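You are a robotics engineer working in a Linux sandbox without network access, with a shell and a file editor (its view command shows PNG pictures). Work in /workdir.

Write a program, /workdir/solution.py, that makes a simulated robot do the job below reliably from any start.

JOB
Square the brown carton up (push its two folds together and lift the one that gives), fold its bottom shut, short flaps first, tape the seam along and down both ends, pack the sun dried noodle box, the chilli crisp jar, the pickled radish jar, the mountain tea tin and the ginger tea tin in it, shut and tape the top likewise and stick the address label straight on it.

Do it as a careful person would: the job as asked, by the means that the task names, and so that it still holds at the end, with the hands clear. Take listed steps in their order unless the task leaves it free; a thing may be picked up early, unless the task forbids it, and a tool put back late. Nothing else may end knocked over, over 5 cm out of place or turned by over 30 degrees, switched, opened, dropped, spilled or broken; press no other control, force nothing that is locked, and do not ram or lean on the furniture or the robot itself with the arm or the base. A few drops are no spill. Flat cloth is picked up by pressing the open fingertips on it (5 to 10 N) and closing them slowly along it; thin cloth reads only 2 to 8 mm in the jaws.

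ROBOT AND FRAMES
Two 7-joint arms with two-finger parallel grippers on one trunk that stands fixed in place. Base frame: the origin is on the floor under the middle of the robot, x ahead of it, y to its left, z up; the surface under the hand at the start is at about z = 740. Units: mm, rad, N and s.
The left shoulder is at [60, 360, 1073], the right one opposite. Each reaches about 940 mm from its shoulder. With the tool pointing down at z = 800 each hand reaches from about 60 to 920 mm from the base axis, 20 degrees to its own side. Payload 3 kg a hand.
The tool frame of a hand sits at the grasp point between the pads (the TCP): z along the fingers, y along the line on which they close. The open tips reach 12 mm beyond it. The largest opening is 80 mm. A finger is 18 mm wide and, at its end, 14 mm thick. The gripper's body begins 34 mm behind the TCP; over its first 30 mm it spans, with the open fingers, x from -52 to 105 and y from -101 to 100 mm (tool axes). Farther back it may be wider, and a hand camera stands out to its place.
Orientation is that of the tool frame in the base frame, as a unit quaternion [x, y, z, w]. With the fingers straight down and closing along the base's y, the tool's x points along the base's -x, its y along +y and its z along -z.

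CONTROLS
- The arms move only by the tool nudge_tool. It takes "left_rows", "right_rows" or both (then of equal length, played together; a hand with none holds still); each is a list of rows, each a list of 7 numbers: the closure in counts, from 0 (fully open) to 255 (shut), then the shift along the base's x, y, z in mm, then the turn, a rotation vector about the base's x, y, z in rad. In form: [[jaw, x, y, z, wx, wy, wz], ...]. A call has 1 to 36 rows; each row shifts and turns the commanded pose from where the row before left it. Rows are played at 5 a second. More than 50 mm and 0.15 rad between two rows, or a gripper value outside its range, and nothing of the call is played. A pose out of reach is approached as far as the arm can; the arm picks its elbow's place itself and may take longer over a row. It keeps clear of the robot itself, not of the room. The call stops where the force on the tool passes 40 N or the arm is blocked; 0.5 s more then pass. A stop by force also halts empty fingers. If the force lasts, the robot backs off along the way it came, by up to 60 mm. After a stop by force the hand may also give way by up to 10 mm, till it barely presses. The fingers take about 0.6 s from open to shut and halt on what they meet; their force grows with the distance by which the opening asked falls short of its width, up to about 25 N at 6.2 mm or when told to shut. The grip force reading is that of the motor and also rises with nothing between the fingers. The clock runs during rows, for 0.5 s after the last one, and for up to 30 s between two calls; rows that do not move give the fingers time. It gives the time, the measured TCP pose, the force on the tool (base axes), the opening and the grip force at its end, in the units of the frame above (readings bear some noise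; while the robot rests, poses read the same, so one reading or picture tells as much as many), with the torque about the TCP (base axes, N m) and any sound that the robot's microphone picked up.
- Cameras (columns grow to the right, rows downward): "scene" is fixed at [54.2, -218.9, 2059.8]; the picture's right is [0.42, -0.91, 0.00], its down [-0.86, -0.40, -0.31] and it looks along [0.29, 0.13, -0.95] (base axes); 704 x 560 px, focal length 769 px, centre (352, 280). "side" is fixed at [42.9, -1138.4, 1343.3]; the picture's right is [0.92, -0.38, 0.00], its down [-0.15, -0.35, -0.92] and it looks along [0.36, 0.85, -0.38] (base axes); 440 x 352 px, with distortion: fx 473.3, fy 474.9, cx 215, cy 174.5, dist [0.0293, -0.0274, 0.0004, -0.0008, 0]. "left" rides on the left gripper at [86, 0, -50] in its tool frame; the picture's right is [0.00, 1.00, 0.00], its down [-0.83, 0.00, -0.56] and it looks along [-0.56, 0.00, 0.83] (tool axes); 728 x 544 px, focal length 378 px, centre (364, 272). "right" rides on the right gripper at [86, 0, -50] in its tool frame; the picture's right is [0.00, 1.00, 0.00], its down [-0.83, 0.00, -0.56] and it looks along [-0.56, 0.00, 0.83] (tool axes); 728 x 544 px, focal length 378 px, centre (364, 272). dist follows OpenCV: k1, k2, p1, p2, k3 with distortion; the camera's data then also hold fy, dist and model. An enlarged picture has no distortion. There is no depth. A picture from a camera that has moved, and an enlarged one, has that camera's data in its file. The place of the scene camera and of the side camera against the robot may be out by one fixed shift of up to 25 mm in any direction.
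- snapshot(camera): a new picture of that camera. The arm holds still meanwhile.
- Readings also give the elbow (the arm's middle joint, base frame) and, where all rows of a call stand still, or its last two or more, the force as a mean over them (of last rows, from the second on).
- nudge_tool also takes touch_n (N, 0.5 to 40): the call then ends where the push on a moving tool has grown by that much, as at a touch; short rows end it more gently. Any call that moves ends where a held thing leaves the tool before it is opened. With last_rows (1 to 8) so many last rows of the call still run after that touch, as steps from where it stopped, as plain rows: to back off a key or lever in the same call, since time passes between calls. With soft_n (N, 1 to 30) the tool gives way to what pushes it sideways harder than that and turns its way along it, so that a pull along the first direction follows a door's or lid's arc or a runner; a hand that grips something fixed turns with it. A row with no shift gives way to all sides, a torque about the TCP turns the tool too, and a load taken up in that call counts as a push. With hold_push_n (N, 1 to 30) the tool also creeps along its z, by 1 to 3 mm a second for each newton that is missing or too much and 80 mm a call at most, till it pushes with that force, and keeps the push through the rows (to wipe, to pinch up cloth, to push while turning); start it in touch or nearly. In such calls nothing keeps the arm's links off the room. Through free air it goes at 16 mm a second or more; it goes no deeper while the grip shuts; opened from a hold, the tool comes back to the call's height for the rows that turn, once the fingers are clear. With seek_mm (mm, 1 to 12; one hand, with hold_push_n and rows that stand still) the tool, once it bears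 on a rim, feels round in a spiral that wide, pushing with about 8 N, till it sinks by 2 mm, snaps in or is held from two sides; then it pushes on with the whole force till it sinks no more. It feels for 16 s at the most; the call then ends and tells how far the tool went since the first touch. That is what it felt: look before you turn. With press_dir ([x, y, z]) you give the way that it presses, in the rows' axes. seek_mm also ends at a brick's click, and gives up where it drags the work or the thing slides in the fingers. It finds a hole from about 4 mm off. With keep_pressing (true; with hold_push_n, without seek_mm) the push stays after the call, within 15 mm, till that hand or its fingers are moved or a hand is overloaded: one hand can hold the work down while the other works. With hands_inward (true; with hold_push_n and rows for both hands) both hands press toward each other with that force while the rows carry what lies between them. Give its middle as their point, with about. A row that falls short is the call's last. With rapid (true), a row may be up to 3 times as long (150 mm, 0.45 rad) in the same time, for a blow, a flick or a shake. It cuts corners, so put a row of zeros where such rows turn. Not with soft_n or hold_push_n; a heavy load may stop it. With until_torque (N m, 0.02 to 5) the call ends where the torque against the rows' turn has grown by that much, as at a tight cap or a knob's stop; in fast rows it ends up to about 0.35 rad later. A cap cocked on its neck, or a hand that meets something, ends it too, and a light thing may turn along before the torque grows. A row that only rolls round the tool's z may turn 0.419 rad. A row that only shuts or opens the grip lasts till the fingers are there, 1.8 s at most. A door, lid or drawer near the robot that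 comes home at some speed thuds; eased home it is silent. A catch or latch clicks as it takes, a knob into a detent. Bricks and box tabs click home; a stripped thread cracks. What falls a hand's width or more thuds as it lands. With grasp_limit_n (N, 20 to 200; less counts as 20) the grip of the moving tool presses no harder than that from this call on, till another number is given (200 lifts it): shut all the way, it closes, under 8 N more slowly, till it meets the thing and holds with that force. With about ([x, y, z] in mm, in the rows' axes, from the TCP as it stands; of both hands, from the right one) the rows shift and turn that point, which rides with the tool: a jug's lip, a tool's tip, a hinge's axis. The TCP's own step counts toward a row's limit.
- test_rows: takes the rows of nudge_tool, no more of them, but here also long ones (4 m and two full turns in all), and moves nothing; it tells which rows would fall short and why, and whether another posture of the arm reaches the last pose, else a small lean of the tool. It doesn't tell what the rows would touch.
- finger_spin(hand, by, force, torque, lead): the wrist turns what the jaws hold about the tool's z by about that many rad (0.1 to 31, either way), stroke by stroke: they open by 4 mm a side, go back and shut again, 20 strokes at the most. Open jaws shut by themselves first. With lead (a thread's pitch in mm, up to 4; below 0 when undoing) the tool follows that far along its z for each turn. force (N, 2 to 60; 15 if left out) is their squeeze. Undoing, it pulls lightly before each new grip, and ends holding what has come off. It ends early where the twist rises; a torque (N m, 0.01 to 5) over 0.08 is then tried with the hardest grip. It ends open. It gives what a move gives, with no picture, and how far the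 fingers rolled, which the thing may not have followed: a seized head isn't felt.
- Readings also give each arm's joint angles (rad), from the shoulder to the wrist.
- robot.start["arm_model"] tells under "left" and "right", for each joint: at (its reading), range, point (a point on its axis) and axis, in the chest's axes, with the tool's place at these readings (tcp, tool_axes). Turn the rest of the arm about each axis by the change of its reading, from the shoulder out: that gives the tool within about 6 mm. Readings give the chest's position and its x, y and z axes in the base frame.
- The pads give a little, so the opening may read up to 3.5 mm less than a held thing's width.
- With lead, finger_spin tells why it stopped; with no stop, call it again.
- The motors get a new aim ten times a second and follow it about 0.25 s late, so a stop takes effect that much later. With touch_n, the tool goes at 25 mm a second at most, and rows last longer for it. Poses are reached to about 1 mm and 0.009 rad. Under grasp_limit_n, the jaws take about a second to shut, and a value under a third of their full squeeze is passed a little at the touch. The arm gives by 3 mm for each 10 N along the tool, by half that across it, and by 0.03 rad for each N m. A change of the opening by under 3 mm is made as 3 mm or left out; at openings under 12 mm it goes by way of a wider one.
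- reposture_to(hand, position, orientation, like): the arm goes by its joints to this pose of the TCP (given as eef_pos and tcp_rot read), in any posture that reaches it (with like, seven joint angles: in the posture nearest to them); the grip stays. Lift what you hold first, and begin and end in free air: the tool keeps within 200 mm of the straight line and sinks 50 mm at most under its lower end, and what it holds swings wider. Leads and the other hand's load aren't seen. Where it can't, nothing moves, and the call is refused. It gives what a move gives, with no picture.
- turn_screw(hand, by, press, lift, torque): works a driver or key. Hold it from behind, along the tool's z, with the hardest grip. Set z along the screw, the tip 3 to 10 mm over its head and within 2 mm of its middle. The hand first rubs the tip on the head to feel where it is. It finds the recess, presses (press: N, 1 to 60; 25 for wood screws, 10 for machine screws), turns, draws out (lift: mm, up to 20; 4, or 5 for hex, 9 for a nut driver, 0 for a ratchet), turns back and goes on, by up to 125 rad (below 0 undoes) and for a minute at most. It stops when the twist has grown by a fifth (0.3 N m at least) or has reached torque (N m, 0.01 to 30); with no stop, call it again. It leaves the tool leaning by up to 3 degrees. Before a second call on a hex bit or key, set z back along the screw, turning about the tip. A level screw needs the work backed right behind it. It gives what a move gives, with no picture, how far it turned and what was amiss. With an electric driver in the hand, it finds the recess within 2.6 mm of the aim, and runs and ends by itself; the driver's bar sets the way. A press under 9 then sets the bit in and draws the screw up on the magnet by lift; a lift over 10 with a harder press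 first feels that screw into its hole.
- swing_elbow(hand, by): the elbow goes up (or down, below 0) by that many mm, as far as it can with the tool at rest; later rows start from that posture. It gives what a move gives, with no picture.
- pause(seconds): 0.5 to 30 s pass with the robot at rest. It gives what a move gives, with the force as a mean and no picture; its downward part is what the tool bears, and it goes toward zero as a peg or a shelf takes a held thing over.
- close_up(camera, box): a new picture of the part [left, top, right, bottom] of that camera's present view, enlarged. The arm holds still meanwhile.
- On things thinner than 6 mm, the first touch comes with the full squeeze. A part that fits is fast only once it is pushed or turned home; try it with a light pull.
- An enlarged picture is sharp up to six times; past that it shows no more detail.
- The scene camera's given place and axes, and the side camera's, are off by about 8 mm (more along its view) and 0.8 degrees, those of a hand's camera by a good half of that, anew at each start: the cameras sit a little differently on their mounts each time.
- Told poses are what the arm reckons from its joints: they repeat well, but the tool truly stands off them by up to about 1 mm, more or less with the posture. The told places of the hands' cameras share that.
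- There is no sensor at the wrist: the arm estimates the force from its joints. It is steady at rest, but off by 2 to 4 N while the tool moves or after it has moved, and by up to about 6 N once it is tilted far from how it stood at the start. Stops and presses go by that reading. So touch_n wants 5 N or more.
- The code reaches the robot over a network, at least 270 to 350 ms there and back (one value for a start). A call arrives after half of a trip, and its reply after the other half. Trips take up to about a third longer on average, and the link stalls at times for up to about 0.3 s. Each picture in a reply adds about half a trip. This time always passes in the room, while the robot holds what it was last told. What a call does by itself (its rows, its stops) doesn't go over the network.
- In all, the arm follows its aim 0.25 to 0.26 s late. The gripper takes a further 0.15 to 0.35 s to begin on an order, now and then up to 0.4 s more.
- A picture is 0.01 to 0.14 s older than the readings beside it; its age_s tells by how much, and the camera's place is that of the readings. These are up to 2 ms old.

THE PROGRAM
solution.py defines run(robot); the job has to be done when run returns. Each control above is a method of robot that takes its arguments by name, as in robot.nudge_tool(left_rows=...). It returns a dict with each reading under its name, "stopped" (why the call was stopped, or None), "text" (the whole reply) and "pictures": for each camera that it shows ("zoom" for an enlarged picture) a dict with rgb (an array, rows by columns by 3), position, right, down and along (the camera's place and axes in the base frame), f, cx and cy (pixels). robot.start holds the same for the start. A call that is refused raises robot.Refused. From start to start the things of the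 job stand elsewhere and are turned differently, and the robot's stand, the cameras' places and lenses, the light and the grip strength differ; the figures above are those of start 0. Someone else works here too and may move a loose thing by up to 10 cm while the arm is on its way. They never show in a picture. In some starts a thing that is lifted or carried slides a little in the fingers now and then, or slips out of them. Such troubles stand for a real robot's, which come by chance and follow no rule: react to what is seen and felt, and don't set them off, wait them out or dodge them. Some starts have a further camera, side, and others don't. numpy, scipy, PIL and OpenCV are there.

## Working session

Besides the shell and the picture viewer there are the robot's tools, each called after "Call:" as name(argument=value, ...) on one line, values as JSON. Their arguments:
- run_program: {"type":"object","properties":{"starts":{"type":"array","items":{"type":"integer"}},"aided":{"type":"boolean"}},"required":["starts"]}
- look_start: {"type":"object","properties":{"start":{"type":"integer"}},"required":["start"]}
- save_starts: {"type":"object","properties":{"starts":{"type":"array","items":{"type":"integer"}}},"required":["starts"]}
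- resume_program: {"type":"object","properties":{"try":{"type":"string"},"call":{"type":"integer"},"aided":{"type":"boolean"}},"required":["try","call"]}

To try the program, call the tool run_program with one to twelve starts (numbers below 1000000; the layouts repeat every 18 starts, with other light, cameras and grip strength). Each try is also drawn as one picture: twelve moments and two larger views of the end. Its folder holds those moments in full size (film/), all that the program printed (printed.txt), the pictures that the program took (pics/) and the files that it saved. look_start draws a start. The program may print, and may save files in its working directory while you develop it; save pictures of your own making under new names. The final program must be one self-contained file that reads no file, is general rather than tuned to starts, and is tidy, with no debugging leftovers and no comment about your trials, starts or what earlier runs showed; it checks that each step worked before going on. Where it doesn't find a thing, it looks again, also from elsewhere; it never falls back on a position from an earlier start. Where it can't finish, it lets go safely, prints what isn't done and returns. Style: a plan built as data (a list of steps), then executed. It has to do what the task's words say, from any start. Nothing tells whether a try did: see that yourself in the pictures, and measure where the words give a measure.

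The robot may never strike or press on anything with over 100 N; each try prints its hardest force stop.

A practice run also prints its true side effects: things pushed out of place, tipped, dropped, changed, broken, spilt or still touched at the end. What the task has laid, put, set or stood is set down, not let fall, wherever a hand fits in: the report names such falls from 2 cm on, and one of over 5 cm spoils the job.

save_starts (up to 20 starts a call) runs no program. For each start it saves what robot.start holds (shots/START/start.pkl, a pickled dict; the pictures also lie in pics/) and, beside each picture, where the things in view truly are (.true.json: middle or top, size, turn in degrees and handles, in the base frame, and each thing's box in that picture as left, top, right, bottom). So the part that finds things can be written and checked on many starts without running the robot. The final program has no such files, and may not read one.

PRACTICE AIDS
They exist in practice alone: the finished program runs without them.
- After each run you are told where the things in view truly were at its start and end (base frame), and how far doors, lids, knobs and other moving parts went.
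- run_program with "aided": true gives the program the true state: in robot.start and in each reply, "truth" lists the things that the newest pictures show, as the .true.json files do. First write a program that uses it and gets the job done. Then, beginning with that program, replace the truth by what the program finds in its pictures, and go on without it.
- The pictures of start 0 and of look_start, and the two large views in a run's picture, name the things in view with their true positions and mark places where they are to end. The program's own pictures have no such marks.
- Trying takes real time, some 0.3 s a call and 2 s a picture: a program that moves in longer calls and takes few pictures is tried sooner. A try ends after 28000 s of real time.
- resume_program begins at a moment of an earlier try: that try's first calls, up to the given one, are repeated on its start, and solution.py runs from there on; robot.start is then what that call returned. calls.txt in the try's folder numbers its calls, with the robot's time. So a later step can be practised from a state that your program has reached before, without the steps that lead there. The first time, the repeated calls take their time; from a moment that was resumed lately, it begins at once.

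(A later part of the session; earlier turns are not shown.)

Call:
run_program(starts=[54,55,57,58,60,61,62,63,65,66,67,68], aided=true)

```text
start 54: the program ran to its end; ended at 1101 s after 522 calls; force stops 0; side effects: none; picture: runs/109_start54/film.png
truly, at the start (base frame, mm): brown carton middle [390.0, -99.0, 742.0], turned -92.0 degrees; sun dried noodle box middle [630.0, -60.0, 760.0], turned -90.0 degrees; brown carton inside top [348.0, -98.0, 813.0], turned -92.0 degrees; chilli crisp jar middle [352.0, 164.0, 772.0], turned -162.0 degrees; pickled radish jar middle [342.0, 55.0, 772.0], turned -111.0 degrees; mountain tea tin middle [447.0, 148.0, 774.0], turned 173.0 degrees; ginger tea tin middle [443.0, 70.0, 774.0], turned 177.0 degrees; address label middle [592.0, 90.0, 815.0], turned -78.0 degrees; brown carton back top flap middle [470.0, -241.0, 751.0], turned to 0.0 degrees (shut 90.0, open 0.0); red tape gun middle [435.0, -411.0, 769.0], turned -3.0 degrees; carton leaflet middle [769.0, -215.0, 873.0], turned -91.0 degrees; brown carton back wall middle [386.0, -239.0, 751.0], turned to 178.0 degrees (shut 90.0, open 0.0); brown carton right wall middle [385.0, -269.0, 744.0], turned to 2.0 degrees (shut 90.0, open 0.0); label feeder middle [625.0, 97.0, 777.0], turned -78.0 degrees; brown carton front top flap middle [474.0, -102.0, 742.0], turned to 0.0 degrees (shut 90.0, open 0.0); brown carton left top flap middle [471.0, -71.0, 748.0], turned to 0.0 degrees (shut 90.0, open 0.0)
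truly, at the end (base frame, mm): brown carton middle [337.0, -47.0, 859.0], turned -120.0 degrees; sun dried noodle box middle [434.0, -507.0, 760.0], turned -180.0 degrees; brown carton inside top [399.0, -83.0, 901.0], turned -120.0 degrees; chilli crisp jar middle [344.0, 167.0, 772.0], turned -162.0 degrees; pickled radish jar middle [294.0, 126.0, 772.0], turned -111.0 degrees; mountain tea tin middle [513.0, 165.0, 774.0], turned 179.0 degrees; ginger tea tin middle [464.0, 115.0, 774.0], turned -180.0 degrees; address label middle [592.0, 90.0, 815.0], turned -78.0 degrees
truly, parts that move: brown carton back top flap turns from 90 (shut) to 0 (open) degrees: 0 at the start, 0 to 1.3 on the way, 1.2 at the end; brown carton back wall turns from 90 (shut) to 0 (open) degrees: 178 at the start, 45.1 to 178 on the way, 90.2 at the end; brown carton right wall turns from 90 (shut) to 0 (open) degrees: 2 at the start, 2 to 134.9 on the way, 89.8 at the end; brown carton front top flap turns from 90 (shut) to 0 (open) degrees: 0 at the start, -0.1 to 1.6 on the way, 0.9 at the end; brown carton left top flap turns from 90 (shut) to 0 (open) degrees: 0 at the start, 0 to 0 on the way, 0 at the end; brown carton left wall turns from 90 (shut) to 0 (open) degrees: 2 at the start, 2 to 134.9 on the way, 89.8 at the end; brown carton left bottom flap turns from 90 (shut) to 0 (open) degrees: 0 at the start, 0 to 112.5 on the way, 86.9 at the end; brown carton front bottom flap turns from 90 (shut) to 0 (open) degrees: 0 at the start, -1.4 to 87.8 on the way, 50.5 at the end
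 -22.5] -> [ 403.1 -134.7  -22.9   -1.4   -0.    -3.6    1.3] s0.57 true [ 400.  -136.5  859. ] -22.0 {'back bottom': 0, 'back': 92, 'front bottom': 0, 'front top': 1, 'left bottom': 0, 'left': 88, 'right bottom': 0, 'right top': 0, 'right': 88}
== 8 fold the short bottom flaps (call 375)
403 carton [ 403.1 -134.7  -22.9] -> [ 403.1 -139.   -25.   -62.1  -62.    -2.6    1.2] s0.67 true [ 401.5 -137.   859. ] -25.0 {'back bottom': -1, 'back': 92, 'front bottom': 0, 'front top': 0, 'left bottom': 67, 'left': 88, 'right bottom': 65, 'right top': 0, 'right': 88}
== 9 fold the long bottom flaps (call 403)
447 carton [ 403.1 -139.   -25. ] -> [ 404.3 -139.1  -25.1  -87.   -87.   -49.4  -50.5] s0.64 true [ 405.  -139.5  859. ] -25.0 {'back bottom': 51, 'back': 91, 'front bottom': 51, 'front top': 1, 'left bottom': 87, 'left': 89, 'right bottom': 87, 'right top': 0, 'right': 89}
== 10 tape the bottom (call 447)
451 track: gun moved 246; gun off -2 -1 -141
    score 0.08 #3
459 track: gun moved 29; gun off 0 -3 -126
    score 0.00 #None
could not tape the bottom: the arms cannot reach their work
   at {'l': ([311.0, 549.0, 1170.0], 79.4), 'r': ([515.0, -337.0, 919.0], 79.9)}
460 SNAP 
474 carton [ 404.3 -139.1  -25.1] -> [ 404.5 -139.   -25.2  -87.2  -87.   -50.2  -51.7] s0.66 true [ 405.  -139.5  859. ] -25.0 {'back bottom': 51, 'back': 91, 'front bottom': 51, 'front top': 1, 'left bottom': 87, 'left': 89, 'right bottom': 87, 'right top': 0, 'right': 89}
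497 carton [400. -85. -30.] -> [398.2 -83.2 -30.  -87.1 -87.  -50.5 -52. ] s0.60 true [399. -83. 859.] -30.0 {'back bottom': 51, 'back': 90, 'front bottom': 50, 'front top': 1, 'left bottom': 87, 'left': 90, 'right bottom': 87, 'right top': 0, 'right': 90}
REFUSED reposture_to it found no way there; nothing moved
REFUSED reposture_to it found no way there; nothing moved
503 track: gun moved 287; gun off 0 -3 70
    score 0.00 #None
could not tape the bottom: the arms cannot reach their work
   at {'l': ([310.0, 550.0, 1170.0], 79.4), 'r': ([498.0, -329.0, 919.0], 79.9)}
504 SNAP 
518 carton [398.2 -83.2 -30. ] -> [398.2 -83.3 -29.9 -87.  -87.  -50.5 -52.5] s0.63 true [399. -83. 859.] -30.0 {'back bottom': 51, 'back': 90, 'front bottom': 50, 'front top': 1, 'left bottom': 87, 'left': 90, 'right bottom': 87, 'right top': 0, 'right': 90}
could not tape the bottom: there is no place for the carton where the arms can work on it
   at {'l': ([310.0, 550.0, 1170.0], 79.4), 'r': ([299.0, -202.0, 1136.0], 79.9)}
519 SNAP

start 55: the program ran to its end; ended at 1390 s after 596 calls; force stops 0; side effects: none; picture: runs/109_start55/film.png
truly, at the start (base frame, mm): brown carton middle [565.0, -150.0, 742.0], turned -90.0 degrees; sun dried noodle box middle [730.0, -110.0, 760.0], turned -90.0 degrees; brown carton inside top [523.0, -150.0, 813.0], turned -90.0 degrees; chilli crisp jar middle [495.0, 115.0, 772.0], turned -81.0 degrees; pickled radish jar middle [449.0, 25.0, 772.0], turned 164.0 degrees; mountain tea tin middle [408.0, 99.0, 774.0], turned 171.0 degrees; ginger tea tin middle [581.0, 39.0, 774.0], turned 17.0 degrees; address label middle [673.0, 48.0, 815.0], turned -90.0 degrees; brown carton back bottom flap middle [481.0, -290.0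, 751.0], turned to 0.0 degrees (shut 90.0, open 0.0); brown carton right bottom flap middle [485.0, -320.0, 744.0], turned to -0.0 degrees (shut 90.0, open 0.0); brown carton back wall middle [565.0, -290.0, 751.0], turned to 178.0 degrees (shut 90.0, open 0.0); brown carton right wall middle [565.0, -320.0, 744.0], turned to 2.0 degrees (shut 90.0, open 0.0); brown carton back top flap middle [649.0, -290.0, 751.0], turned to 0.0 degrees (shut 90.0, open 0.0); brown carton right top flap middle [645.0, -320.0, 744.0], turned to -0.0 degrees (shut 90.0, open 0.0); red tape gun middle [594.0, -484.0, 769.0], turned 0.0 degrees; brown carton front bottom flap middle [481.0, -150.0, 742.0], turned to 0.0 degrees (shut 90.0, open 0.0)
truly, at the end (base frame, mm): brown carton middle [484.0, -155.0, 885.0], turned -78.0 degrees; sun dried noodle box middle [403.0, -457.0, 760.0], turned -90.0 degrees; brown carton inside top [525.0, -146.0, 814.0], turned -78.0 degrees; chilli crisp jar middle [476.0, 75.0, 772.0], turned -73.0 degrees; pickled radish jar middle [393.0, 26.0, 772.0], turned 163.0 degrees; mountain tea tin middle [408.0, 99.0, 774.0], turned 171.0 degrees; ginger tea tin middle [593.0, 115.0, 774.0], turned 0.0 degrees; address label middle [673.0, 48.0, 815.0], turned -90.0 degrees
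truly, parts that move: brown carton back bottom flap turns from 90 (shut) to 0 (open) degrees: 0 at the start, -1.8 to 90.4 on the way, 90.3 at the end; brown carton right bottom flap turns from 90 (shut) to 0 (open) degrees: -0 at the start, -0 to 111.2 on the way, 89.9 at the end; brown carton back wall turns from 90 (shut) to 0 (open) degrees: 178 at the start, 45 to 178 on the way, 87.5 at the end; brown carton right wall turns from 90 (shut) to 0 (open) degrees: 2 at the start, 2 to 135 on the way, 92.5 at the end; brown carton back top flap turns from 90 (shut) to 0 (open) degrees: 0 at the start, 0 to 1.3 on the way, 0.9 at the end; brown carton right top flap turns from 90 (shut) to 0 (open) degrees: -0 at the start, -0 to -0 on the way, -0 at the end; brown carton front bottom flap turns from 90 (shut) to 0 (open) degrees: 0 at the start, -1.9 to 90.4 on the way, 90.3 at the end; brown carton left bottom flap turns from 90 (shut) to 0 (open) degrees: 0 at the start, 0 to 111.8 on the way, 89.9 at the end
 -87.   -86.9  -52.6  -51.2] s0.59 true [ 439.5 -134.5  859. ] -39.0 {'back bottom': 90, 'back': 87, 'front bottom': 90, 'front top': 1, 'left bottom': 90, 'left': 93, 'right bottom': 90, 'right top': 0, 'right': 93}
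466 r [ 584   43 1036] F[ 4  4 -3] w23 heard: rip, rip, rip
468 r [ 524  -30 1099] F[ 2  0 17] w22 heard: rip
472 r [ 378 -214 1104] F[ 0  1 13] w22 heard: rip, rip, rip, rip, rip
475 r [ 336 -267 1095] F[ 0 -1 -2] w22 heard: rip, rip
476 r [ 270 -350  999] F[ 0  0 -3] w22 heard: rip
477 r [ 278 -340  970] F[-6 -8  0] w22 heard: rip, rip
478 r [ 323 -284 1034] F[-2 -3 -2] w22 heard: snap
506 carton [ 439.1 -135.3  -38.8] -> [529.1 -64.2 -15.1 -90.  -90.  -89.6 -91.2] s0.68 true [528. -63. 859.] -15.0 {'back bottom': 90, 'back': 87, 'front bottom': 90, 'front top': 1, 'left bottom': 90, 'left': 93, 'right bottom': 90, 'right top': 0, 'right': 93}
507 SNAP 
== 11 tip the carton over (call 507)
530 carton [ 460. -160.   15.] -> [ 459.8 -161.6   13.4  -90.   -90.   -89.6  -89.9] s0.63 true [ 459. -160.  859.] 13.0 {'back bottom': 90, 'back': 88, 'front bottom': 90, 'front top': 0, 'left bottom': 90, 'left top': 1, 'left': 92, 'right bottom': 90, 'right': 92}
556 carton [ 489.  -154.6   13.4] -> [ 481.1 -152.4   12.5   -6.4] s0.80 
557 SNAP 
== 12 stand it upright (call 557)
could not stand it upright: left hand would fall short: row 3, 4, 5, 6 (row 3: the arm would meet the other arm; short by 131.0 mm and 0.0 rad; another posture of the arm reaches the last pose)
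   at {'l': ([331.0, -186.0, 1089.0], 80.0), 'r': ([310.0, -550.0, 1170.0], 80.0)}
562 SNAP 
573 carton [ 481.1 -152.4   12.5] -> [ 481.3 -152.6   12.5   -6.3] s0.77 
573 carton [ 500. -185.  -15.] -> [ 440.1 -160.5   12.2  -18.5  -14.     5.     0.3] s0.61 
could not stand it upright: left hand would fall short: row 3, 4, 5, 6, 7 (row 3: the arm would meet the other arm; short by 130.0 mm and 0.0 rad; another posture of the arm reaches the last pose)
   at {'l': ([330.0, -185.0, 1090.0], 80.0), 'r': ([310.0, -550.0, 1170.0], 80.0)}
578 SNAP 
589 carton [ 481.3 -152.6   12.5] -> [ 481.1 -152.4   12.7   -5.9] s0.77 
589 carton [ 500. -185.  -15.] -> [ 439.8 -160.9   12.2  -18.2  -14.3    5.4    0. ] s0.59 
could not stand it upright: left hand would fall short: row 3, 4, 5, 6 (row 3: the arm would meet the other arm; short by 130.0 mm and 0.0 rad; another posture of the arm reaches the last pose)
   at {'l': ([330.0, -187.0, 1089.0], 80.0), 'r': ([310.0, -550.0, 1170.0], 80.0)}
594 SNAP

start 57: the program ran to its end; ended at 1095 s after 519 calls; force stops 0; side effects: none; picture: runs/109_start57/film.png
truly, at the start (base frame, mm): brown carton middle [495.0, -97.0, 742.0], turned -66.0 degrees; sun dried noodle box middle [680.0, -68.0, 760.0], turned -90.0 degrees; brown carton inside top [457.0, -114.0, 813.0], turned -66.0 degrees; chilli crisp jar middle [430.0, 178.0, 772.0], turned 123.0 degrees; pickled radish jar middle [360.0, -23.0, 772.0], turned -60.0 degrees; mountain tea tin middle [528.0, 86.0, 774.0], turned -168.0 degrees; ginger tea tin middle [404.0, 58.0, 774.0], turned 87.0 degrees; address label middle [638.0, 90.0, 815.0], turned -87.0 degrees; brown carton back wall middle [552.0, -225.0, 751.0], turned to 178.0 degrees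 (shut 90.0, open 0.0); brown carton back bottom flap middle [476.0, -259.0, 751.0], turned to 0.0 degrees (shut 90.0, open 0.0); label feeder middle [671.0, 92.0, 777.0], turned -87.0 degrees; brown carton right bottom flap middle [491.0, -285.0, 744.0], turned to -0.0 degrees (shut 90.0, open 0.0); brown carton back top flap middle [629.0, -190.0, 751.0], turned to 0.0 degrees (shut 90.0, open 0.0); brown carton right top flap middle [637.0, -220.0, 744.0], turned to -0.0 degrees (shut 90.0, open 0.0); brown carton front bottom flap middle [419.0, -131.0, 742.0], turned to 0.0 degrees (shut 90.0, open 0.0); brown carton left wall middle [483.0, -69.0, 748.0], turned to 2.0 degrees (shut 90.0, open 0.0)
truly, at the end (base frame, mm): brown carton middle [457.0, -163.0, 885.0], turned -74.0 degrees; sun dried noodle box middle [526.0, -507.0, 760.0], turned -180.0 degrees; brown carton inside top [497.0, -152.0, 814.0], turned -74.0 degrees; chilli crisp jar middle [404.0, 105.0, 772.0], turned 122.0 degrees; pickled radish jar middle [362.0, 166.0, 772.0], turned -60.0 degrees; mountain tea tin middle [543.0, 116.0, 774.0], turned 180.0 degrees; ginger tea tin middle [343.0, 106.0, 774.0], turned 90.0 degrees; address label middle [638.0, 90.0, 815.0], turned -87.0 degrees
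truly, parts that move: brown carton back wall turns from 90 (shut) to 0 (open) degrees: 178 at the start, 45 to 178 on the way, 89 at the end; brown carton back bottom flap turns from 90 (shut) to 0 (open) degrees: 0 at the start, -1.8 to 90.3 on the way, 90.3 at the end; brown carton right bottom flap turns from 90 (shut) to 0 (open) degrees: -0 at the start, -0 to 110.2 on the way, 89.9 at the end; brown carton back top flap turns from 90 (shut) to 0 (open) degrees: 0 at the start, 0 to 1.3 on the way, 1.3 at the end; brown carton right top flap turns from 90 (shut) to 0 (open) degrees: -0 at the start, -0 to -0 on the way, -0 at the end; brown carton front bottom flap turns from 90 (shut) to 0 (open) degrees: 0 at the start, -1.4 to 90.4 on the way, 90.3 at the end; brown carton left wall turns from 90 (shut) to 0 (open) degrees: 2 at the start, 2 to 135 on the way, 91 at the end; brown carton left top flap turns from 90 (shut) to 0 (open) degrees: 0 at the start, 0 to 0 on the way, 0 at the end
.9  -87.   -87.   -50.9  -50.5] s0.69 true [ 425.5 -139.   859. ] -30.0 {'back bottom': 51, 'back': 91, 'front bottom': 51, 'front top': 1, 'left bottom': 88, 'left': 89, 'right bottom': 88, 'right top': 0, 'right': 89}
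== 10 tape the bottom (call 357)
390 r [ 542   62 1035] F[ 2  5 -6] w22 heard: rip, rip
392 r [ 495  -22 1097] F[ 1  3 10] w22 heard: rip
396 r [ 378 -226 1102] F[ 2  1 15] w22 heard: rip, rip, rip, rip, rip
399 r [ 344 -285 1096] F[ 1 -1 -2] w22 heard: rip
401 r [ 296 -367  969] F[-5 -8  0] w22 heard: rip, rip, rip
402 r [ 332 -303 1033] F[-1 -2 -4] w22 heard: snap
429 carton [ 427.4 -138.9  -29.9] -> [ 432.3 -134.8  -30.6  -90.1  -89.9  -89.8  -90.8] s0.73 true [ 429.5 -135.5  859. ] -31.0 {'back bottom': 90, 'back': 89, 'front bottom': 90, 'front top': 0, 'left bottom': 90, 'left': 91, 'right bottom': 90, 'right top': 0, 'right': 91}
430 SNAP 
== 11 tip the carton over (call 430)
453 carton [ 460. -160.   15.] -> [ 460.7 -162.1   14.7  -90.   -89.9  -90.8  -89.6] s0.63 true [ 458. -161.  859.] 14.0 {'back bottom': 90, 'back': 89, 'front bottom': 90, 'front top': 1, 'left bottom': 90, 'left top': 0, 'left': 91, 'right bottom': 90, 'right': 91}
479 carton [ 460.7 -162.1   14.7] -> [ 457.1 -163.3   15.2   -3.6] s0.63 
480 SNAP 
== 12 stand it upright (call 480)
could not stand it upright: left hand would fall short: row 3, 4, 5, 6, 7 (row 3: the arm would meet the other arm; short by 162.0 mm and 0.0 rad; another posture of the arm reaches the last pose)
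   at {'l': ([308.0, -204.0, 1090.0], 79.9), 'r': ([311.0, -550.0, 1170.0], 79.9)}
485 SNAP 
496 carton [ 457.1 -163.3   15.2] -> [ 457.3 -162.9   15.6   -2.6] s0.66 
496 carton [ 420. -210.   -0.] -> [ 415.8 -175.5   15.9  -15.3  -16.3    4.     2.4] s0.60 
could not stand it upright: left hand would fall short: row 3, 4, 5, 6, 7 (row 3: the arm would meet the other arm; short by 162.0 mm and 0.0 rad; another posture of the arm reaches the last pose)
   at {'l': ([308.0, -204.0, 1090.0], 79.9), 'r': ([310.0, -550.0, 1170.0], 79.9)}
501 SNAP 
512 carton [ 457.3 -162.9   15.6] -> [ 457.4 -162.7   15.5   -2.7] s0.69 
512 carton [ 420. -210.   -0.] -> [ 415.9 -175.3   15.9  -15.3  -16.2    4.2    2.2] s0.60 
could not stand it upright: left hand would fall short: row 3, 4, 5, 6, 7 (row 3: the arm would meet the other arm; short by 161.0 mm and 0.0 rad; another posture of the arm reaches the last pose)
   at {'l': ([308.0, -204.0, 1090.0], 79.9), 'r': ([311.0, -549.0, 1170.0], 79.9)}
517 SNAP

start 58: the program ran to its end; ended at 1425 s after 642 calls; force stops 3, the hardest at 53 N; side effects: none; picture: runs/109_start58/film.png
truly, at the start (base frame, mm): brown carton middle [411.0, -126.0, 742.0], turned -100.0 degrees; sun dried noodle box middle [628.0, -54.0, 760.0], turned -91.0 degrees; brown carton inside top [369.0, -118.0, 813.0], turned -100.0 degrees; chilli crisp jar middle [488.0, 75.0, 772.0], turned 105.0 degrees; pickled radish jar middle [291.0, 139.0, 772.0], turned -105.0 degrees; mountain tea tin middle [332.0, 52.0, 774.0], turned 162.0 degrees; ginger tea tin middle [406.0, 42.0, 774.0], turned 166.0 degrees; address label middle [636.0, 86.0, 815.0], turned -90.0 degrees; brown carton back top flap middle [469.0, -278.0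, 751.0], turned to 0.0 degrees (shut 90.0, open 0.0); brown carton back wall middle [387.0, -263.0, 751.0], turned to 178.0 degrees (shut 90.0, open 0.0); brown carton right top flap middle [460.0, -307.0, 744.0], turned to -0.0 degrees (shut 90.0, open 0.0); brown carton front top flap middle [493.0, -140.0, 742.0], turned to 0.0 degrees (shut 90.0, open 0.0); brown carton right wall middle [381.0, -293.0, 744.0], turned to 2.0 degrees (shut 90.0, open 0.0); brown carton left top flap middle [495.0, -110.0, 748.0], turned to 0.0 degrees (shut 90.0, open 0.0); brown carton left wall middle [416.0, -96.0, 748.0], turned to 2.0 degrees (shut 90.0, open 0.0); brown carton back bottom flap middle [304.0, -249.0, 751.0], turned to 0.0 degrees (shut 90.0, open 0.0)
truly, at the end (base frame, mm): brown carton middle [434.0, -134.0, 885.0], turned -83.0 degrees; sun dried noodle box middle [374.0, 116.0, 760.0], turned -90.0 degrees; brown carton inside top [476.0, -129.0, 814.0], turned -83.0 degrees; chilli crisp jar middle [485.0, 135.0, 772.0], turned 105.0 degrees; pickled radish jar middle [291.0, 139.0, 772.0], turned -105.0 degrees; mountain tea tin middle [293.0, 76.0, 774.0], turned 180.0 degrees; ginger tea tin middle [544.0, 125.0, 774.0], turned 180.0 degrees; address label middle [636.0, 86.0, 815.0], turned -90.0 degrees; red tape gun middle [451.0, -444.0, 769.0], turned -2.0 degrees
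truly, parts that move: brown carton back top flap turns from 90 (shut) to 0 (open) degrees: 0 at the start, 0 to 1.4 on the way, 1.3 at the end; brown carton back wall turns from 90 (shut) to 0 (open) degrees: 178 at the start, 45 to 178 on the way, 89 at the end; brown carton right top flap turns from 90 (shut) to 0 (open) degrees: -0 at the start, -0 to 1.9 on the way, 1.5 at the end; brown carton front top flap turns from 90 (shut) to 0 (open) degrees: 0 at the start, 0 to 1.6 on the way, 0.5 at the end; brown carton right wall turns from 90 (shut) to 0 (open) degrees: 2 at the start, 2 to 135 on the way, 91 at the end; brown carton left top flap turns from 90 (shut) to 0 (open) degrees: 0 at the start, 0 to 1.7 on the way, 1.5 at the end; brown carton left wall turns from 90 (shut) to 0 (open) degrees: 2 at the start, 2 to 135 on the way, 91 at the end; brown carton back bottom flap turns from 90 (shut) to 0 (open) degrees: 0 at the start, -1.7 to 90.3 on the way, 90.2 at the end
f the arm reaches the last pose)
   at {'l': ([283.0, -152.0, 1090.0], 79.5), 'r': ([310.0, -550.0, 1170.0], 79.9)}
488 SNAP 
499 carton [ 437.6 -137.4    5.6] -> [ 438.  -138.1    5.4   -1.3] s0.57 
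499 carton [ 440. -210.   -0.] -> [ 395.4 -143.5    5.4  -17.2  -16.3    2.5   -1.2] s0.55 
could not stand it upright: left hand would fall short: row 3, 4, 5 (row 3: the arm would meet the other arm; short by 84.0 mm and 0.0 rad; another posture of the arm reaches the last pose)
   at {'l': ([285.0, -152.0, 1090.0], 79.5), 'r': ([310.0, -550.0, 1170.0], 79.9)}
504 SNAP 
515 carton [ 438.  -138.1    5.4] -> [ 438.1 -138.2    5.3   -1.4] s0.58 
515 carton [ 440. -210.   -0.] -> [ 395.3 -143.5    5.2  -17.3  -16.4    2.2    6.7] s0.60 
516 SNAP 
   cpu 66
== 13 spread the top flaps (call 516)
543 l [ 278 -152  881] F[1 1 1] w0 | r [ 520 -134  895] F[ 1 -1  0] w0 stopped in row 14 (right hand): the force on the tool passed its limit at 53 N (the readings are from after the stop); the commanded pose is now the m
could not spread the top flaps: stopped in row 14 (right hand): the force on the tool passed its limit at 53 N (the readings are from after the stop); the commanded pose is now the measured one
   at {'l': ([278.0, -152.0, 881.0], 0.0), 'r': ([520.0, -134.0, 895.0], 0.0)}
544 SNAP 
560 carton [ 395.3 -143.5    5.2] -> [ 385.1 -140.3    5.5  -19.9  -13.8   -0.6   -3.7] s0.63 
587 l [ 249 -152  828] F[0 1 0] w0 | r [ 524 -130  840] F[2 0 3] w10 stopped in row 24 (right hand): the force on the tool passed its limit at 43 N (the readings are from after the stop); the commanded pose is now the m
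could not spread the top flaps: stopped in row 24 (right hand): the force on the tool passed its limit at 43 N (the readings are from after the stop); the commanded pose is now the measured one
   at {'l': ([249.0, -152.0, 828.0], 0.0), 'r': ([524.0, -130.0, 840.0], 10.0)}
588 SNAP 
607 carton [ 385.1 -140.3    5.5] -> [ 383.2 -136.     5.2  -19.8  -13.7   -1.    -4.3] s0.66 
634 l [ 266 -144  881] F[0 1 1] w0 | r [ 507 -127  895] F[1 0 0] w0 stopped in row 14 (right hand): the force on the tool passed its limit at 45 N (the readings are from after the stop); the commanded pose is now the m
could not spread the top flaps: stopped in row 14 (right hand): the force on the tool passed its limit at 45 N (the readings are from after the stop); the commanded pose is now the measured one
   at {'l': ([266.0, -144.0, 881.0], 0.0), 'r': ([507.0, -127.0, 895.0], 0.0)}
635 SNAP

start 60: the program ran to its end; ended at 1189 s after 520 calls; force stops 0; side effects: none; picture: runs/109_start60/film.png
truly, at the start (base frame, mm): brown carton middle [468.0, -113.0, 742.0], turned -70.0 degrees; sun dried noodle box middle [630.0, -60.0, 760.0], turned -90.0 degrees; brown carton inside top [428.0, -128.0, 813.0], turned -70.0 degrees; chilli crisp jar middle [330.0, 44.0, 772.0], turned 72.0 degrees; pickled radish jar middle [370.0, 162.0, 772.0], turned 112.0 degrees; mountain tea tin middle [488.0, 137.0, 774.0], turned -91.0 degrees; ginger tea tin middle [418.0, 45.0, 774.0], turned -45.0 degrees; address label middle [619.0, 108.0, 815.0], turned -92.0 degrees; brown carton back wall middle [516.0, -245.0, 751.0], turned to 178.0 degrees (shut 90.0, open 0.0); brown carton back top flap middle [594.0, -216.0, 751.0], turned to 0.0 degrees (shut 90.0,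 open 0.0); brown carton back bottom flap middle [437.0, -273.0, 751.0], turned to 0.0 degrees (shut 90.0, open 0.0); brown carton right top flap middle [601.0, -245.0, 744.0], turned to -0.0 degrees (shut 90.0, open 0.0); brown carton left wall middle [457.0, -85.0, 748.0], turned to 2.0 degrees (shut 90.0, open 0.0); brown carton front top flap middle [546.0, -84.0, 742.0], turned to 0.0 degrees (shut 90.0, open 0.0); brown carton right bottom flap middle [451.0, -300.0, 744.0], turned to -0.0 degrees (shut 90.0, open 0.0); brown carton left top flap middle [532.0, -57.0, 748.0], turned to 0.0 degrees (shut 90.0, open 0.0)
truly, at the end (base frame, mm): brown carton middle [437.0, -136.0, 885.0], turned -83.0 degrees; sun dried noodle box middle [374.0, 116.0, 760.0], turned -90.0 degrees; brown carton inside top [479.0, -131.0, 814.0], turned -83.0 degrees; chilli crisp jar middle [294.0, 75.0, 772.0], turned 72.0 degrees; pickled radish jar middle [313.0, 166.0, 772.0], turned 112.0 degrees; mountain tea tin middle [505.0, 105.0, 774.0], turned -90.0 degrees; ginger tea tin middle [484.0, 165.0, 774.0], turned 1.0 degrees; address label middle [619.0, 108.0, 815.0], turned -92.0 degrees
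truly, parts that move: brown carton back wall turns from 90 (shut) to 0 (open) degrees: 178 at the start, 45 to 178 on the way, 89.4 at the end; brown carton back top flap turns from 90 (shut) to 0 (open) degrees: 0 at the start, 0 to 1.3 on the way, 1.2 at the end; brown carton back bottom flap turns from 90 (shut) to 0 (open) degrees: 0 at the start, -1.7 to 90.3 on the way, 90.2 at the end; brown carton right top flap turns from 90 (shut) to 0 (open) degrees: -0 at the start, -0 to -0 on the way, -0 at the end; brown carton left wall turns from 90 (shut) to 0 (open) degrees: 2 at the start, 2 to 135 on the way, 90.6 at the end; brown carton front top flap turns from 90 (shut) to 0 (open) degrees: 0 at the start, -0.2 to 1.2 on the way, 1 at the end; brown carton right bottom flap turns from 90 (shut) to 0 (open) degrees: -0 at the start, -0 to 112.5 on the way, 89.9 at the end; brown carton left top flap turns from 90 (shut) to 0 (open) degrees: 0 at the start, 0 to 0 on the way, 0 at the end
05.8 -136.7  -22.2  -87.   -86.9  -50.5  -49.7] s0.73 true [ 404.5 -136.5  859. ] -22.0 {'back bottom': 51, 'back': 91, 'front bottom': 51, 'front top': 1, 'left bottom': 87, 'left': 89, 'right bottom': 87, 'right top': 0, 'right': 89}
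== 10 tape the bottom (call 363)
393 r [ 494   76 1036] F[ 3  5 -7] w22 heard: rip, rip
395 r [ 456  -11 1097] F[1 2 8] w22 heard: rip
399 r [ 367 -230 1102] F[1 1 9] w22 heard: rip, rip, rip, rip, rip
402 r [ 342 -292 1096] F[ 0 -1 -6] w22 heard: rip
404 r [ 307 -378  969] F[-1 -4 -2] w22 heard: rip, rip, rip
405 r [ 334 -312 1034] F[-1 -3 -5] w22 heard: snap
430 carton [ 405.8 -136.7  -22.2] -> [ 411.1 -131.2  -22.2  -89.8  -89.9  -88.3  -89.8] s0.70 true [ 409.5 -129.5  859. ] -22.0 {'back bottom': 90, 'back': 89, 'front bottom': 90, 'front top': 1, 'left bottom': 90, 'left': 91, 'right bottom': 90, 'right top': 0, 'right': 91}
431 SNAP 
== 11 tip the carton over (call 431)
454 carton [ 440.  -135.     7.5] -> [ 440.3 -136.9    7.3  -89.8  -89.9  -88.9  -88.4] s0.64 true [ 438. -135.  859.] 7.0 {'back bottom': 90, 'back': 89, 'front bottom': 90, 'left bottom': 90, 'left top': 0, 'left': 91, 'right bottom': 90, 'right top': 0, 'right': 91}
480 carton [ 440.3 -136.9    7.3] -> [ 437.3 -136.3    6.7   -1.6] s0.66 
481 SNAP 
== 12 stand it upright (call 481)
could not stand it upright: left hand would fall short: row 3, 4, 5, 6 (row 3: the arm would meet the other arm; short by 106.0 mm and 0.0 rad; another posture of the arm reaches the last pose)
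   at {'l': ([284.0, -154.0, 1090.0], 79.8), 'r': ([310.0, -550.0, 1170.0], 80.0)}
486 SNAP 
497 carton [ 437.3 -136.3    6.7] -> [ 437.6 -137.1    6.4   -1.8] s0.68 
497 carton [ 420. -210.   -0.] -> [ 394.9 -142.4    6.5  -16.8  -15.6    1.7   -1.3] s0.67 
could not stand it upright: left hand would fall short: row 3, 4, 5, 6 (row 3: the arm would meet the other arm; short by 106.0 mm and 0.0 rad; another posture of the arm reaches the last pose)
   at {'l': ([283.0, -154.0, 1090.0], 79.8), 'r': ([309.0, -550.0, 1170.0], 80.0)}
502 SNAP 
513 carton [ 437.6 -137.1    6.4] -> [ 437.5 -136.9    6.4   -1.6] s0.73 
513 carton [ 420. -210.   -0.] -> [ 395.2 -142.4    6.5  -16.4  -15.6    1.6   -1. ] s0.67 
could not stand it upright: left hand would fall short: row 3, 4, 5 (row 3: the arm would meet the other arm; short by 102.0 mm and 0.0 rad; another posture of the arm reaches the last pose)
   at {'l': ([283.0, -153.0, 1090.0], 79.8), 'r': ([310.0, -550.0, 1170.0], 80.0)}
518 SNAP

start 61: the program ran to its end; ended at 1205 s after 573 calls; force stops 0; side effects: none; picture: runs/109_start61/film.png
truly, at the start (base frame, mm): brown carton middle [445.0, -65.0, 742.0], turned -99.0 degrees; sun dried noodle box middle [677.0, -15.0, 760.0], turned -88.0 degrees; brown carton inside top [404.0, -59.0, 813.0], turned -99.0 degrees; chilli crisp jar middle [351.0, 136.0, 772.0], turned -46.0 degrees; pickled radish jar middle [465.0, 120.0, 772.0], turned 9.0 degrees; mountain tea tin middle [454.0, 197.0, 774.0], turned -118.0 degrees; ginger tea tin middle [541.0, 117.0, 774.0], turned -58.0 degrees; address label middle [612.0, 131.0, 815.0], turned -92.0 degrees; brown carton back top flap middle [506.0, -217.0, 751.0], turned to 0.0 degrees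 (shut 90.0, open 0.0); carton leaflet middle [815.0, -158.0, 873.0], turned -90.0 degrees; brown carton right top flap middle [497.0, -246.0, 744.0], turned to -0.0 degrees (shut 90.0, open 0.0); brown carton front top flap middle [528.0, -78.0, 742.0], turned to 0.0 degrees (shut 90.0, open 0.0); brown carton left top flap middle [529.0, -48.0, 748.0], turned to 0.0 degrees (shut 90.0, open 0.0); label feeder middle [645.0, 130.0, 777.0], turned -92.0 degrees; brown carton back wall middle [423.0, -203.0, 751.0], turned to 178.0 degrees (shut 90.0, open 0.0); brown carton right wall middle [418.0, -233.0, 744.0], turned to 2.0 degrees (shut 90.0, open 0.0)
truly, at the end (base frame, mm): brown carton middle [380.0, -93.0, 859.0], turned -128.0 degrees; sun dried noodle box middle [454.0, 216.0, 760.0], turned 0.0 degrees; brown carton inside top [437.0, -137.0, 901.0], turned -128.0 degrees; chilli crisp jar middle [344.0, 135.0, 772.0], turned -46.0 degrees; pickled radish jar middle [402.0, 156.0, 772.0], turned -21.0 degrees; mountain tea tin middle [344.0, 215.0, 774.0], turned -90.0 degrees; ginger tea tin middle [544.0, 217.0, 774.0], turned -91.0 degrees; address label middle [612.0, 131.0, 815.0], turned -92.0 degrees; brown carton right bottom flap middle [396.0, -187.0, 903.0], turned to 89.9 degrees (shut 90.0, open 0.0); brown carton back bottom flap middle [468.0, -156.0, 907.0], turned to 90.2 degrees (shut 90.0, open 0.0); brown carton right wall middle [375.0, -215.0, 859.0], turned to 91.7 degrees (shut 90.0, open 0.0); red tape gun middle [500.0, -394.0, 769.0], turned 6.0 degrees; brown carton back wall middle [496.0, -178.0, 859.0], turned to 88.3 degrees (shut 90.0, open 0.0); brown carton front bottom flap middle [409.0, -115.0, 907.0], turned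 to 90.2 degrees (shut 90.0, open 0.0); brown carton right top flap middle [375.0, -215.0, 779.0], turned to -0.0 degrees (shut 90.0, open 0.0); brown carton left bottom flap middle [480.0, -84.0, 903.0], turned to 89.9 degrees (shut 90.0, open 0.0)
truly, parts that move: brown carton back top flap turns from 90 (shut) to 0 (open) degrees: 0 at the start, 0 to 1.3 on the way, 1 at the end; brown carton right top flap turns from 90 (shut) to 0 (open) degrees: -0 at the start, -0 to -0 on the way, -0 at the end; brown carton front top flap turns from 90 (shut) to 0 (open) degrees: 0 at the start, -0.9 to 1.2 on the way, 0.5 at the end; brown carton left top flap turns from 90 (shut) to 0 (open) degrees: 0 at the start, 0 to 0 on the way, 0 at the end; brown carton back wall turns from 90 (shut) to 0 (open) degrees: 178 at the start, 45.2 to 178 on the way, 88.3 at the end; brown carton right wall turns from 90 (shut) to 0 (open) degrees: 2 at the start, 2 to 134.8 on the way, 91.7 at the end; brown carton left wall turns from 90 (shut) to 0 (open) degrees: 2 at the start, 2 to 134.8 on the way, 91.7 at the end; brown carton left bottom flap turns from 90 (shut) to 0 (open) degrees: 0 at the start, 0 to 113.9 on the way, 89.9 at the end
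 423.5 -140.   859. ] -30.0 {'back bottom': 51, 'back': 91, 'front bottom': 51, 'front top': 1, 'left bottom': 88, 'left': 89, 'right bottom': 88, 'right top': 0, 'right': 89}
== 10 tape the bottom (call 382)
412 r [ 542   63 1036] F[ 4  8 -5] w22 heard: rip, rip
414 r [ 495  -20 1096] F[2 4 7] w22 heard: rip
418 r [ 378 -226 1102] F[2 3 4] w22 heard: rip, rip, rip, rip, rip
421 r [ 343 -285 1096] F[ 0  2 -5] w22 heard: rip
423 r [ 297 -365  969] F[ 1  1 -4] w22 heard: rip
could not tape the bottom: no snap was heard
   at {'l': ([461.0, -81.0, 923.0], 49.5), 'r': ([332.0, -303.0, 1034.0], 22.2)}
425 SNAP 
426 r [ 196 -792 1236] F[-3  1 -5] w22 [-1.2 -0.2 -0.3  1.9  0.6  1.7 -0.1] heard: snap
450 carton [ 427.2 -137.4  -29.8] -> [ 436.1 -126.7  -30.5  -87.1  -86.9  -52.4  -50.1] s0.60 true [ 433.  -129.5  859. ] -31.0 {'back bottom': 90, 'back': 88, 'front bottom': 90, 'front top': 0, 'left bottom': 90, 'left': 92, 'right bottom': 90, 'right top': 0, 'right': 92}
473 carton [ 440.  -135.   -37.5] -> [ 442.9 -131.5  -38.5  -87.1  -86.9  -53.   -50.7] s0.57 true [ 439.5 -134.   859. ] -39.0 {'back bottom': 90, 'back': 88, 'front bottom': 90, 'front top': 1, 'left bottom': 90, 'left': 92, 'right bottom': 90, 'right top': 0, 'right': 92}
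502 r [ 599   65 1049] F[ 1  1 -5] w22 right hand out of reach, approached as far as the arm can: row 6 (row 6: the arm is stretched; short by 9.0 mm and 0.017 rad) stopped in row 6 (left hand): the arm was blocked (hand on something outside); the commanded pose is now the measured one
could not tape the bottom: stopped in row 6 (left hand): the arm was blocked (hand on something outside); the commanded pose is now the measured one
   at {'l': ([406.0, -182.0, 924.0], 49.8), 'r': ([599.0, 65.0, 1049.0], 21.9)}
503 SNAP 
528 carton [ 442.9 -131.5  -38.5] -> [ 444.9 -131.1  -37.8  -87.2  -86.8  -54.   -51.6] s0.59 true [ 442.  -133.5  859. ] -38.0 {'back bottom': 90, 'back': 88, 'front bottom': 90, 'front top': 0, 'left bottom': 90, 'left': 92, 'right bottom': 90, 'right top': 0, 'right': 92}
551 carton [ 440.  -135.   -37.5] -> [ 441.5 -132.8  -37.8  -87.2  -86.8  -54.6  -52.3] s0.59 true [ 438.  -135.5  859. ] -38.0 {'back bottom': 90, 'back': 88, 'front bottom': 90, 'front top': 0, 'left bottom': 90, 'left': 92, 'right bottom': 90, 'right top': 0, 'right': 92}
could not tape the bottom: the handle of the gun does not lie on the camera
   at {'l': ([311.0, 549.0, 1170.0], 79.8), 'r': ([464.0, -415.0, 1089.0], 21.9)}
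564 SNAP

start 62: the program ran to its end; ended at 1213 s after 557 calls; force stops 2, the hardest at 47 N; side effects: none; picture: runs/109_start62/film.png
truly, at the start (base frame, mm): brown carton middle [466.0, -103.0, 742.0], turned -94.0 degrees; sun dried noodle box middle [680.0, -60.0, 760.0], turned -90.0 degrees; brown carton inside top [424.0, -100.0, 813.0], turned -94.0 degrees; chilli crisp jar middle [358.0, 48.0, 772.0], turned -55.0 degrees; pickled radish jar middle [435.0, 47.0, 772.0], turned -86.0 degrees; mountain tea tin middle [383.0, 152.0, 774.0], turned -170.0 degrees; ginger tea tin middle [469.0, 133.0, 774.0], turned -137.0 degrees; address label middle [625.0, 102.0, 815.0], turned -93.0 degrees; brown carton back top flap middle [540.0, -248.0, 751.0], turned to 0.0 degrees (shut 90.0, open 0.0); brown carton back wall middle [456.0, -242.0, 751.0], turned to 178.0 degrees (shut 90.0, open 0.0); label feeder middle [658.0, 101.0, 777.0], turned -93.0 degrees; brown carton front top flap middle [549.0, -109.0, 742.0], turned to 0.0 degrees (shut 90.0, open 0.0); brown carton back bottom flap middle [372.0, -236.0, 751.0], turned to 0.0 degrees (shut 90.0, open 0.0); brown carton left top flap middle [548.0, -78.0, 748.0], turned to 0.0 degrees (shut 90.0, open 0.0); brown carton left wall middle [468.0, -73.0, 748.0], turned to 2.0 degrees (shut 90.0, open 0.0); brown carton right bottom flap middle [374.0, -267.0, 744.0], turned to -0.0 degrees (shut 90.0, open 0.0)
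truly, at the end (base frame, mm): brown carton middle [459.0, -162.0, 885.0], turned -72.0 degrees; sun dried noodle box middle [514.0, -503.0, 760.0], turned -180.0 degrees; brown carton inside top [499.0, -149.0, 814.0], turned -72.0 degrees; chilli crisp jar middle [414.0, 119.0, 772.0], turned -55.0 degrees; pickled radish jar middle [345.0, 107.0, 772.0], turned -86.0 degrees; mountain tea tin middle [363.0, 168.0, 774.0], turned -180.0 degrees; ginger tea tin middle [523.0, 148.0, 774.0], turned -90.0 degrees; address label middle [625.0, 102.0, 815.0], turned -93.0 degrees
truly, parts that move: brown carton back top flap turns from 90 (shut) to 0 (open) degrees: 0 at the start, 0 to 1.3 on the way, 1.3 at the end; brown carton back wall turns from 90 (shut) to 0 (open) degrees: 178 at the start, 45 to 178 on the way, 89.8 at the end; brown carton front top flap turns from 90 (shut) to 0 (open) degrees: 0 at the start, 0 to 1.3 on the way, 1.2 at the end; brown carton back bottom flap turns from 90 (shut) to 0 (open) degrees: 0 at the start, -1.8 to 90.3 on the way, 90.2 at the end; brown carton left top flap turns from 90 (shut) to 0 (open) degrees: 0 at the start, 0 to 1.4 on the way, 1.4 at the end; brown carton left wall turns from 90 (shut) to 0 (open) degrees: 2 at the start, 2 to 135 on the way, 90.2 at the end; brown carton right bottom flap turns from 90 (shut) to 0 (open) degrees: -0 at the start, -0 to 109.9 on the way, 89.9 at the end; brown carton front bottom flap turns from 90 (shut) to 0 (open) degrees: 0 at the start, -1.7 to 90.3 on the way, 90.2 at the end
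 90, 'right top': 0, 'right': 90}
414 SNAP 
== 11 tip the carton over (call 414)
437 carton [ 460. -160.   15.] -> [ 460.1 -158.4   16.1  -90.   -89.8  -89.9  -89. ] s0.55 true [ 459. -161.  859.] 15.0 {'back bottom': 90, 'back': 90, 'front bottom': 90, 'front top': 1, 'left bottom': 90, 'left top': 0, 'left': 90, 'right bottom': 90, 'right': 90}
463 carton [ 460.1 -158.4   16.1] -> [ 455.9 -158.8   16.9   -1.5] s0.61 
464 SNAP 
== 12 stand it upright (call 464)
could not stand it upright: left hand would fall short: row 3, 4, 5, 6, 7 (row 3: the arm would meet the other arm; short by 162.0 mm and 0.0 rad; another posture of the arm reaches the last pose)
   at {'l': ([308.0, -203.0, 1090.0], 79.9), 'r': ([310.0, -550.0, 1170.0], 79.9)}
469 SNAP 
480 carton [ 455.9 -158.8   16.9] -> [ 455.5 -159.6   16.9   -0.4] s0.60 
480 carton [ 440. -210.   -0.] -> [ 417.5 -174.4   17.2  -12.5  -18.2    2.7    1.9] s0.60 
481 SNAP 
== 13 spread the top flaps (call 481)
    score 0.02 #0
REFUSED reposture_to it found no way there; nothing moved
could not spread the top flaps: it found no way there; nothing moved
   at {'l': ([372.0, -188.0, 1090.0], 0.0), 'r': ([507.0, -593.0, 1206.0], 0.0)}
502 SNAP 
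517 carton [ 417.5 -174.4   17.2] -> [ 416.5 -176.2   17.2  -10.7  -19.2    1.7    2.2] s0.59 
526 l [405 -46 842] F[2 2 4] w50 | r [ 484 -294  841] F[-1 -3  7] w50 stopped in row 6 (right hand): the force on the tool passed its limit at 46 N (the readings are from after the stop); the commanded pose is now the me
could not spread the top flaps: stopped in row 6 (right hand): the force on the tool passed its limit at 46 N (the readings are from after the stop); the commanded pose is now the measured one
   at {'l': ([405.0, -46.0, 842.0], 50.0), 'r': ([484.0, -294.0, 841.0], 49.6)}
527 SNAP 
541 carton [ 416.5 -176.2   17.2] -> [ 418.7 -177.1   17.7  -11.6  -19.     1.4    2. ] s0.60 
541 carton [ 420.  -210.     7.5] -> [ 418.7 -177.1   17.7  -11.6  -19.     1.4    2.1] s0.60 
550 l [405 -46 842] F[2 1 5] w50 | r [ 487 -295  841] F[-1 -4  7] w50 stopped in row 6 (right hand): the force on the tool passed its limit at 47 N (the readings are from after the stop); the commanded pose is now the me
could not spread the top flaps: stopped in row 6 (right hand): the force on the tool passed its limit at 47 N (the readings are from after the stop); the commanded pose is now the measured one
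   at {'l': ([405.0, -46.0, 842.0], 50.0), 'r': ([487.0, -295.0, 841.0], 49.6)}
551 SNAP

start 63: the program ran to its end; ended at 750 s after 328 calls; force stops 0; side effects: none; picture: runs/109_start63/film.png
truly, at the start (base frame, mm): brown carton middle [490.0, -132.0, 742.0], turned -86.0 degrees; sun dried noodle box middle [683.0, -73.0, 760.0], turned -94.0 degrees; brown carton inside top [448.0, -135.0, 813.0], turned -86.0 degrees; chilli crisp jar middle [424.0, 100.0, 772.0], turned 54.0 degrees; pickled radish jar middle [342.0, 143.0, 772.0], turned -86.0 degrees; mountain tea tin middle [522.0, 133.0, 774.0], turned 115.0 degrees; ginger tea tin middle [531.0, 22.0, 774.0], turned -75.0 degrees; address label middle [625.0, 107.0, 815.0], turned -87.0 degrees; brown carton back wall middle [499.0, -272.0, 751.0], turned to 178.0 degrees (shut 90.0, open 0.0); brown carton back top flap middle [582.0, -267.0, 751.0], turned to 0.0 degrees (shut 90.0, open 0.0); brown carton left wall middle [488.0, -102.0, 748.0], turned to 2.0 degrees (shut 90.0, open 0.0); brown carton right wall middle [501.0, -302.0, 744.0], turned to 2.0 degrees (shut 90.0, open 0.0); brown carton front top flap middle [574.0, -127.0, 742.0], turned to 0.0 degrees (shut 90.0, open 0.0); brown carton left top flap middle [568.0, -97.0, 748.0], turned to 0.0 degrees (shut 90.0, open 0.0); brown carton back bottom flap middle [415.0, -277.0, 751.0], turned to 0.0 degrees (shut 90.0, open 0.0); brown carton front bottom flap middle [406.0, -137.0, 742.0], turned to 0.0 degrees (shut 90.0, open 0.0)
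truly, at the end (base frame, mm): brown carton middle [361.0, -107.0, 859.0], turned -119.0 degrees; sun dried noodle box middle [424.0, -505.0, 760.0], turned 180.0 degrees; brown carton inside top [424.0, -142.0, 901.0], turned -119.0 degrees; chilli crisp jar middle [424.0, 100.0, 772.0], turned 54.0 degrees; pickled radish jar middle [342.0, 143.0, 772.0], turned -86.0 degrees; mountain tea tin middle [533.0, 137.0, 774.0], turned 90.0 degrees; ginger tea tin middle [354.0, 67.0, 774.0], turned -91.0 degrees; address label middle [625.0, 107.0, 815.0], turned -87.0 degrees; brown carton right bottom flap middle [392.0, -201.0, 905.0], turned to 87.7 degrees (shut 90.0, open 0.0); brown carton right wall middle [374.0, -232.0, 859.0], turned to 88.9 degrees (shut 90.0, open 0.0)
truly, parts that move: brown carton back wall turns from 90 (shut) to 0 (open) degrees: 178 at the start, 45 to 178 on the way, 91.1 at the end; brown carton back top flap turns from 90 (shut) to 0 (open) degrees: 0 at the start, -0.2 to 1.3 on the way, -0.2 at the end; brown carton left wall turns from 90 (shut) to 0 (open) degrees: 2 at the start, 2 to 135 on the way, 88.9 at the end; brown carton right wall turns from 90 (shut) to 0 (open) degrees: 2 at the start, 2 to 135 on the way, 88.9 at the end; brown carton front top flap turns from 90 (shut) to 0 (open) degrees: 0 at the start, -0.2 to 1.5 on the way, 1 at the end; brown carton left top flap turns from 90 (shut) to 0 (open) degrees: 0 at the start, 0 to 0 on the way, -0 at the end; brown carton back bottom flap turns from 90 (shut) to 0 (open) degrees: 0 at the start, -1.8 to 89.6 on the way, 52 at the end; brown carton front bottom flap turns from 90 (shut) to 0 (open) degrees: 0 at the start, -1.8 to 89.8 on the way, 52 at the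 end
 away from the leaflet (call 119)
== 5 put the noodle box aside (call 140)
== 6 square the carton up (call 157)
204 carton [ 482.2 -164.5    0.7] -> [ 482.2 -155.4    0.8    5.3] s0.85 true [ 481.  -156.5  813.5] 1.0 {'back bottom': 0, 'back top': 0, 'back': 88, 'left bottom': 0, 'left top': 0, 'left': 92, 'right bottom': 0, 'right top': 0, 'right': 92}
== 7 stand it bottom up (call 204)
227 carton [ 420. -135.  -30.] -> [ 424.9 -136.8  -28.9   -4.7    2.1   -2.6    2. ] s0.73 true [ 420. -140.  859.] -29.0 {'back bottom': 0, 'back': 93, 'front bottom': 0, 'front top': 1, 'left bottom': 0, 'left': 87, 'right bottom': 0, 'right top': 0, 'right': 87}
== 8 fold the short bottom flaps (call 227)
255 carton [ 424.9 -136.8  -28.9] -> [ 423.2 -140.7  -29.   -62.1  -62.    -2.5    1.6] s0.74 true [ 421. -140.  859.] -29.0 {'back bottom': 0, 'back': 90, 'front bottom': 0, 'front top': 1, 'left bottom': 67, 'left': 90, 'right bottom': 65, 'right top': 0, 'right': 90}
== 9 fold the long bottom flaps (call 255)
299 carton [ 423.2 -140.7  -29. ] -> [ 424.2 -141.2  -28.5  -87.1  -86.9  -51.2  -51.4] s0.74 true [ 423.5 -143.   859. ] -29.0 {'back bottom': 52, 'back': 91, 'front bottom': 52, 'front top': 1, 'left bottom': 88, 'left': 89, 'right bottom': 88, 'right top': 0, 'right': 89}
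== 10 tape the bottom (call 299)
303 track: gun moved 228; gun off -1 1 -130
    score 0.00 #None
could not tape the bottom: the arms cannot reach their work
   at {'l': ([311.0, 549.0, 1170.0], 79.9), 'r': ([509.0, -441.0, 919.0], 79.9)}
304 SNAP 
315 track: gun off -1 1 -130
315 carton [ 424.2 -141.2  -28.5] -> [ 424.3 -141.2  -28.3  -87.2  -86.9  -52.1  -52.6] s0.76 true [ 423.5 -143.   859. ] -29.0 {'back bottom': 52, 'back top': 0, 'back': 91, 'front bottom': 52, 'front top': 1, 'left bottom': 88, 'left': 89, 'right bottom': 88, 'right top': 0, 'right': 89}
could not tape the bottom: there is no place for the carton where the arms can work on it
   at {'l': ([310.0, 549.0, 1170.0], 79.9), 'r': ([325.0, -260.0, 1136.0], 79.9)}
316 SNAP 
326 carton [ 424.3 -141.2  -28.3] -> [ 424.2 -141.   -28.4  -87.2  -86.9  -52.3  -52.8] s0.71 true [ 423.5 -143.   859. ] -29.0 {'back bottom': 52, 'back': 91, 'front bottom': 52, 'front top': 1, 'left bottom': 88, 'left': 89, 'right bottom': 88, 'right top': 0, 'right': 89}
could not tape the bottom: there is no place for the carton where the arms can work on it
   at {'l': ([311.0, 549.0, 1170.0], 79.9), 'r': ([325.0, -259.0, 1136.0], 79.9)}
327 SNAP

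start 65: the program ran to its end; ended at 876 s after 396 calls; force stops 0; side effects: none; picture: runs/109_start65/film.png
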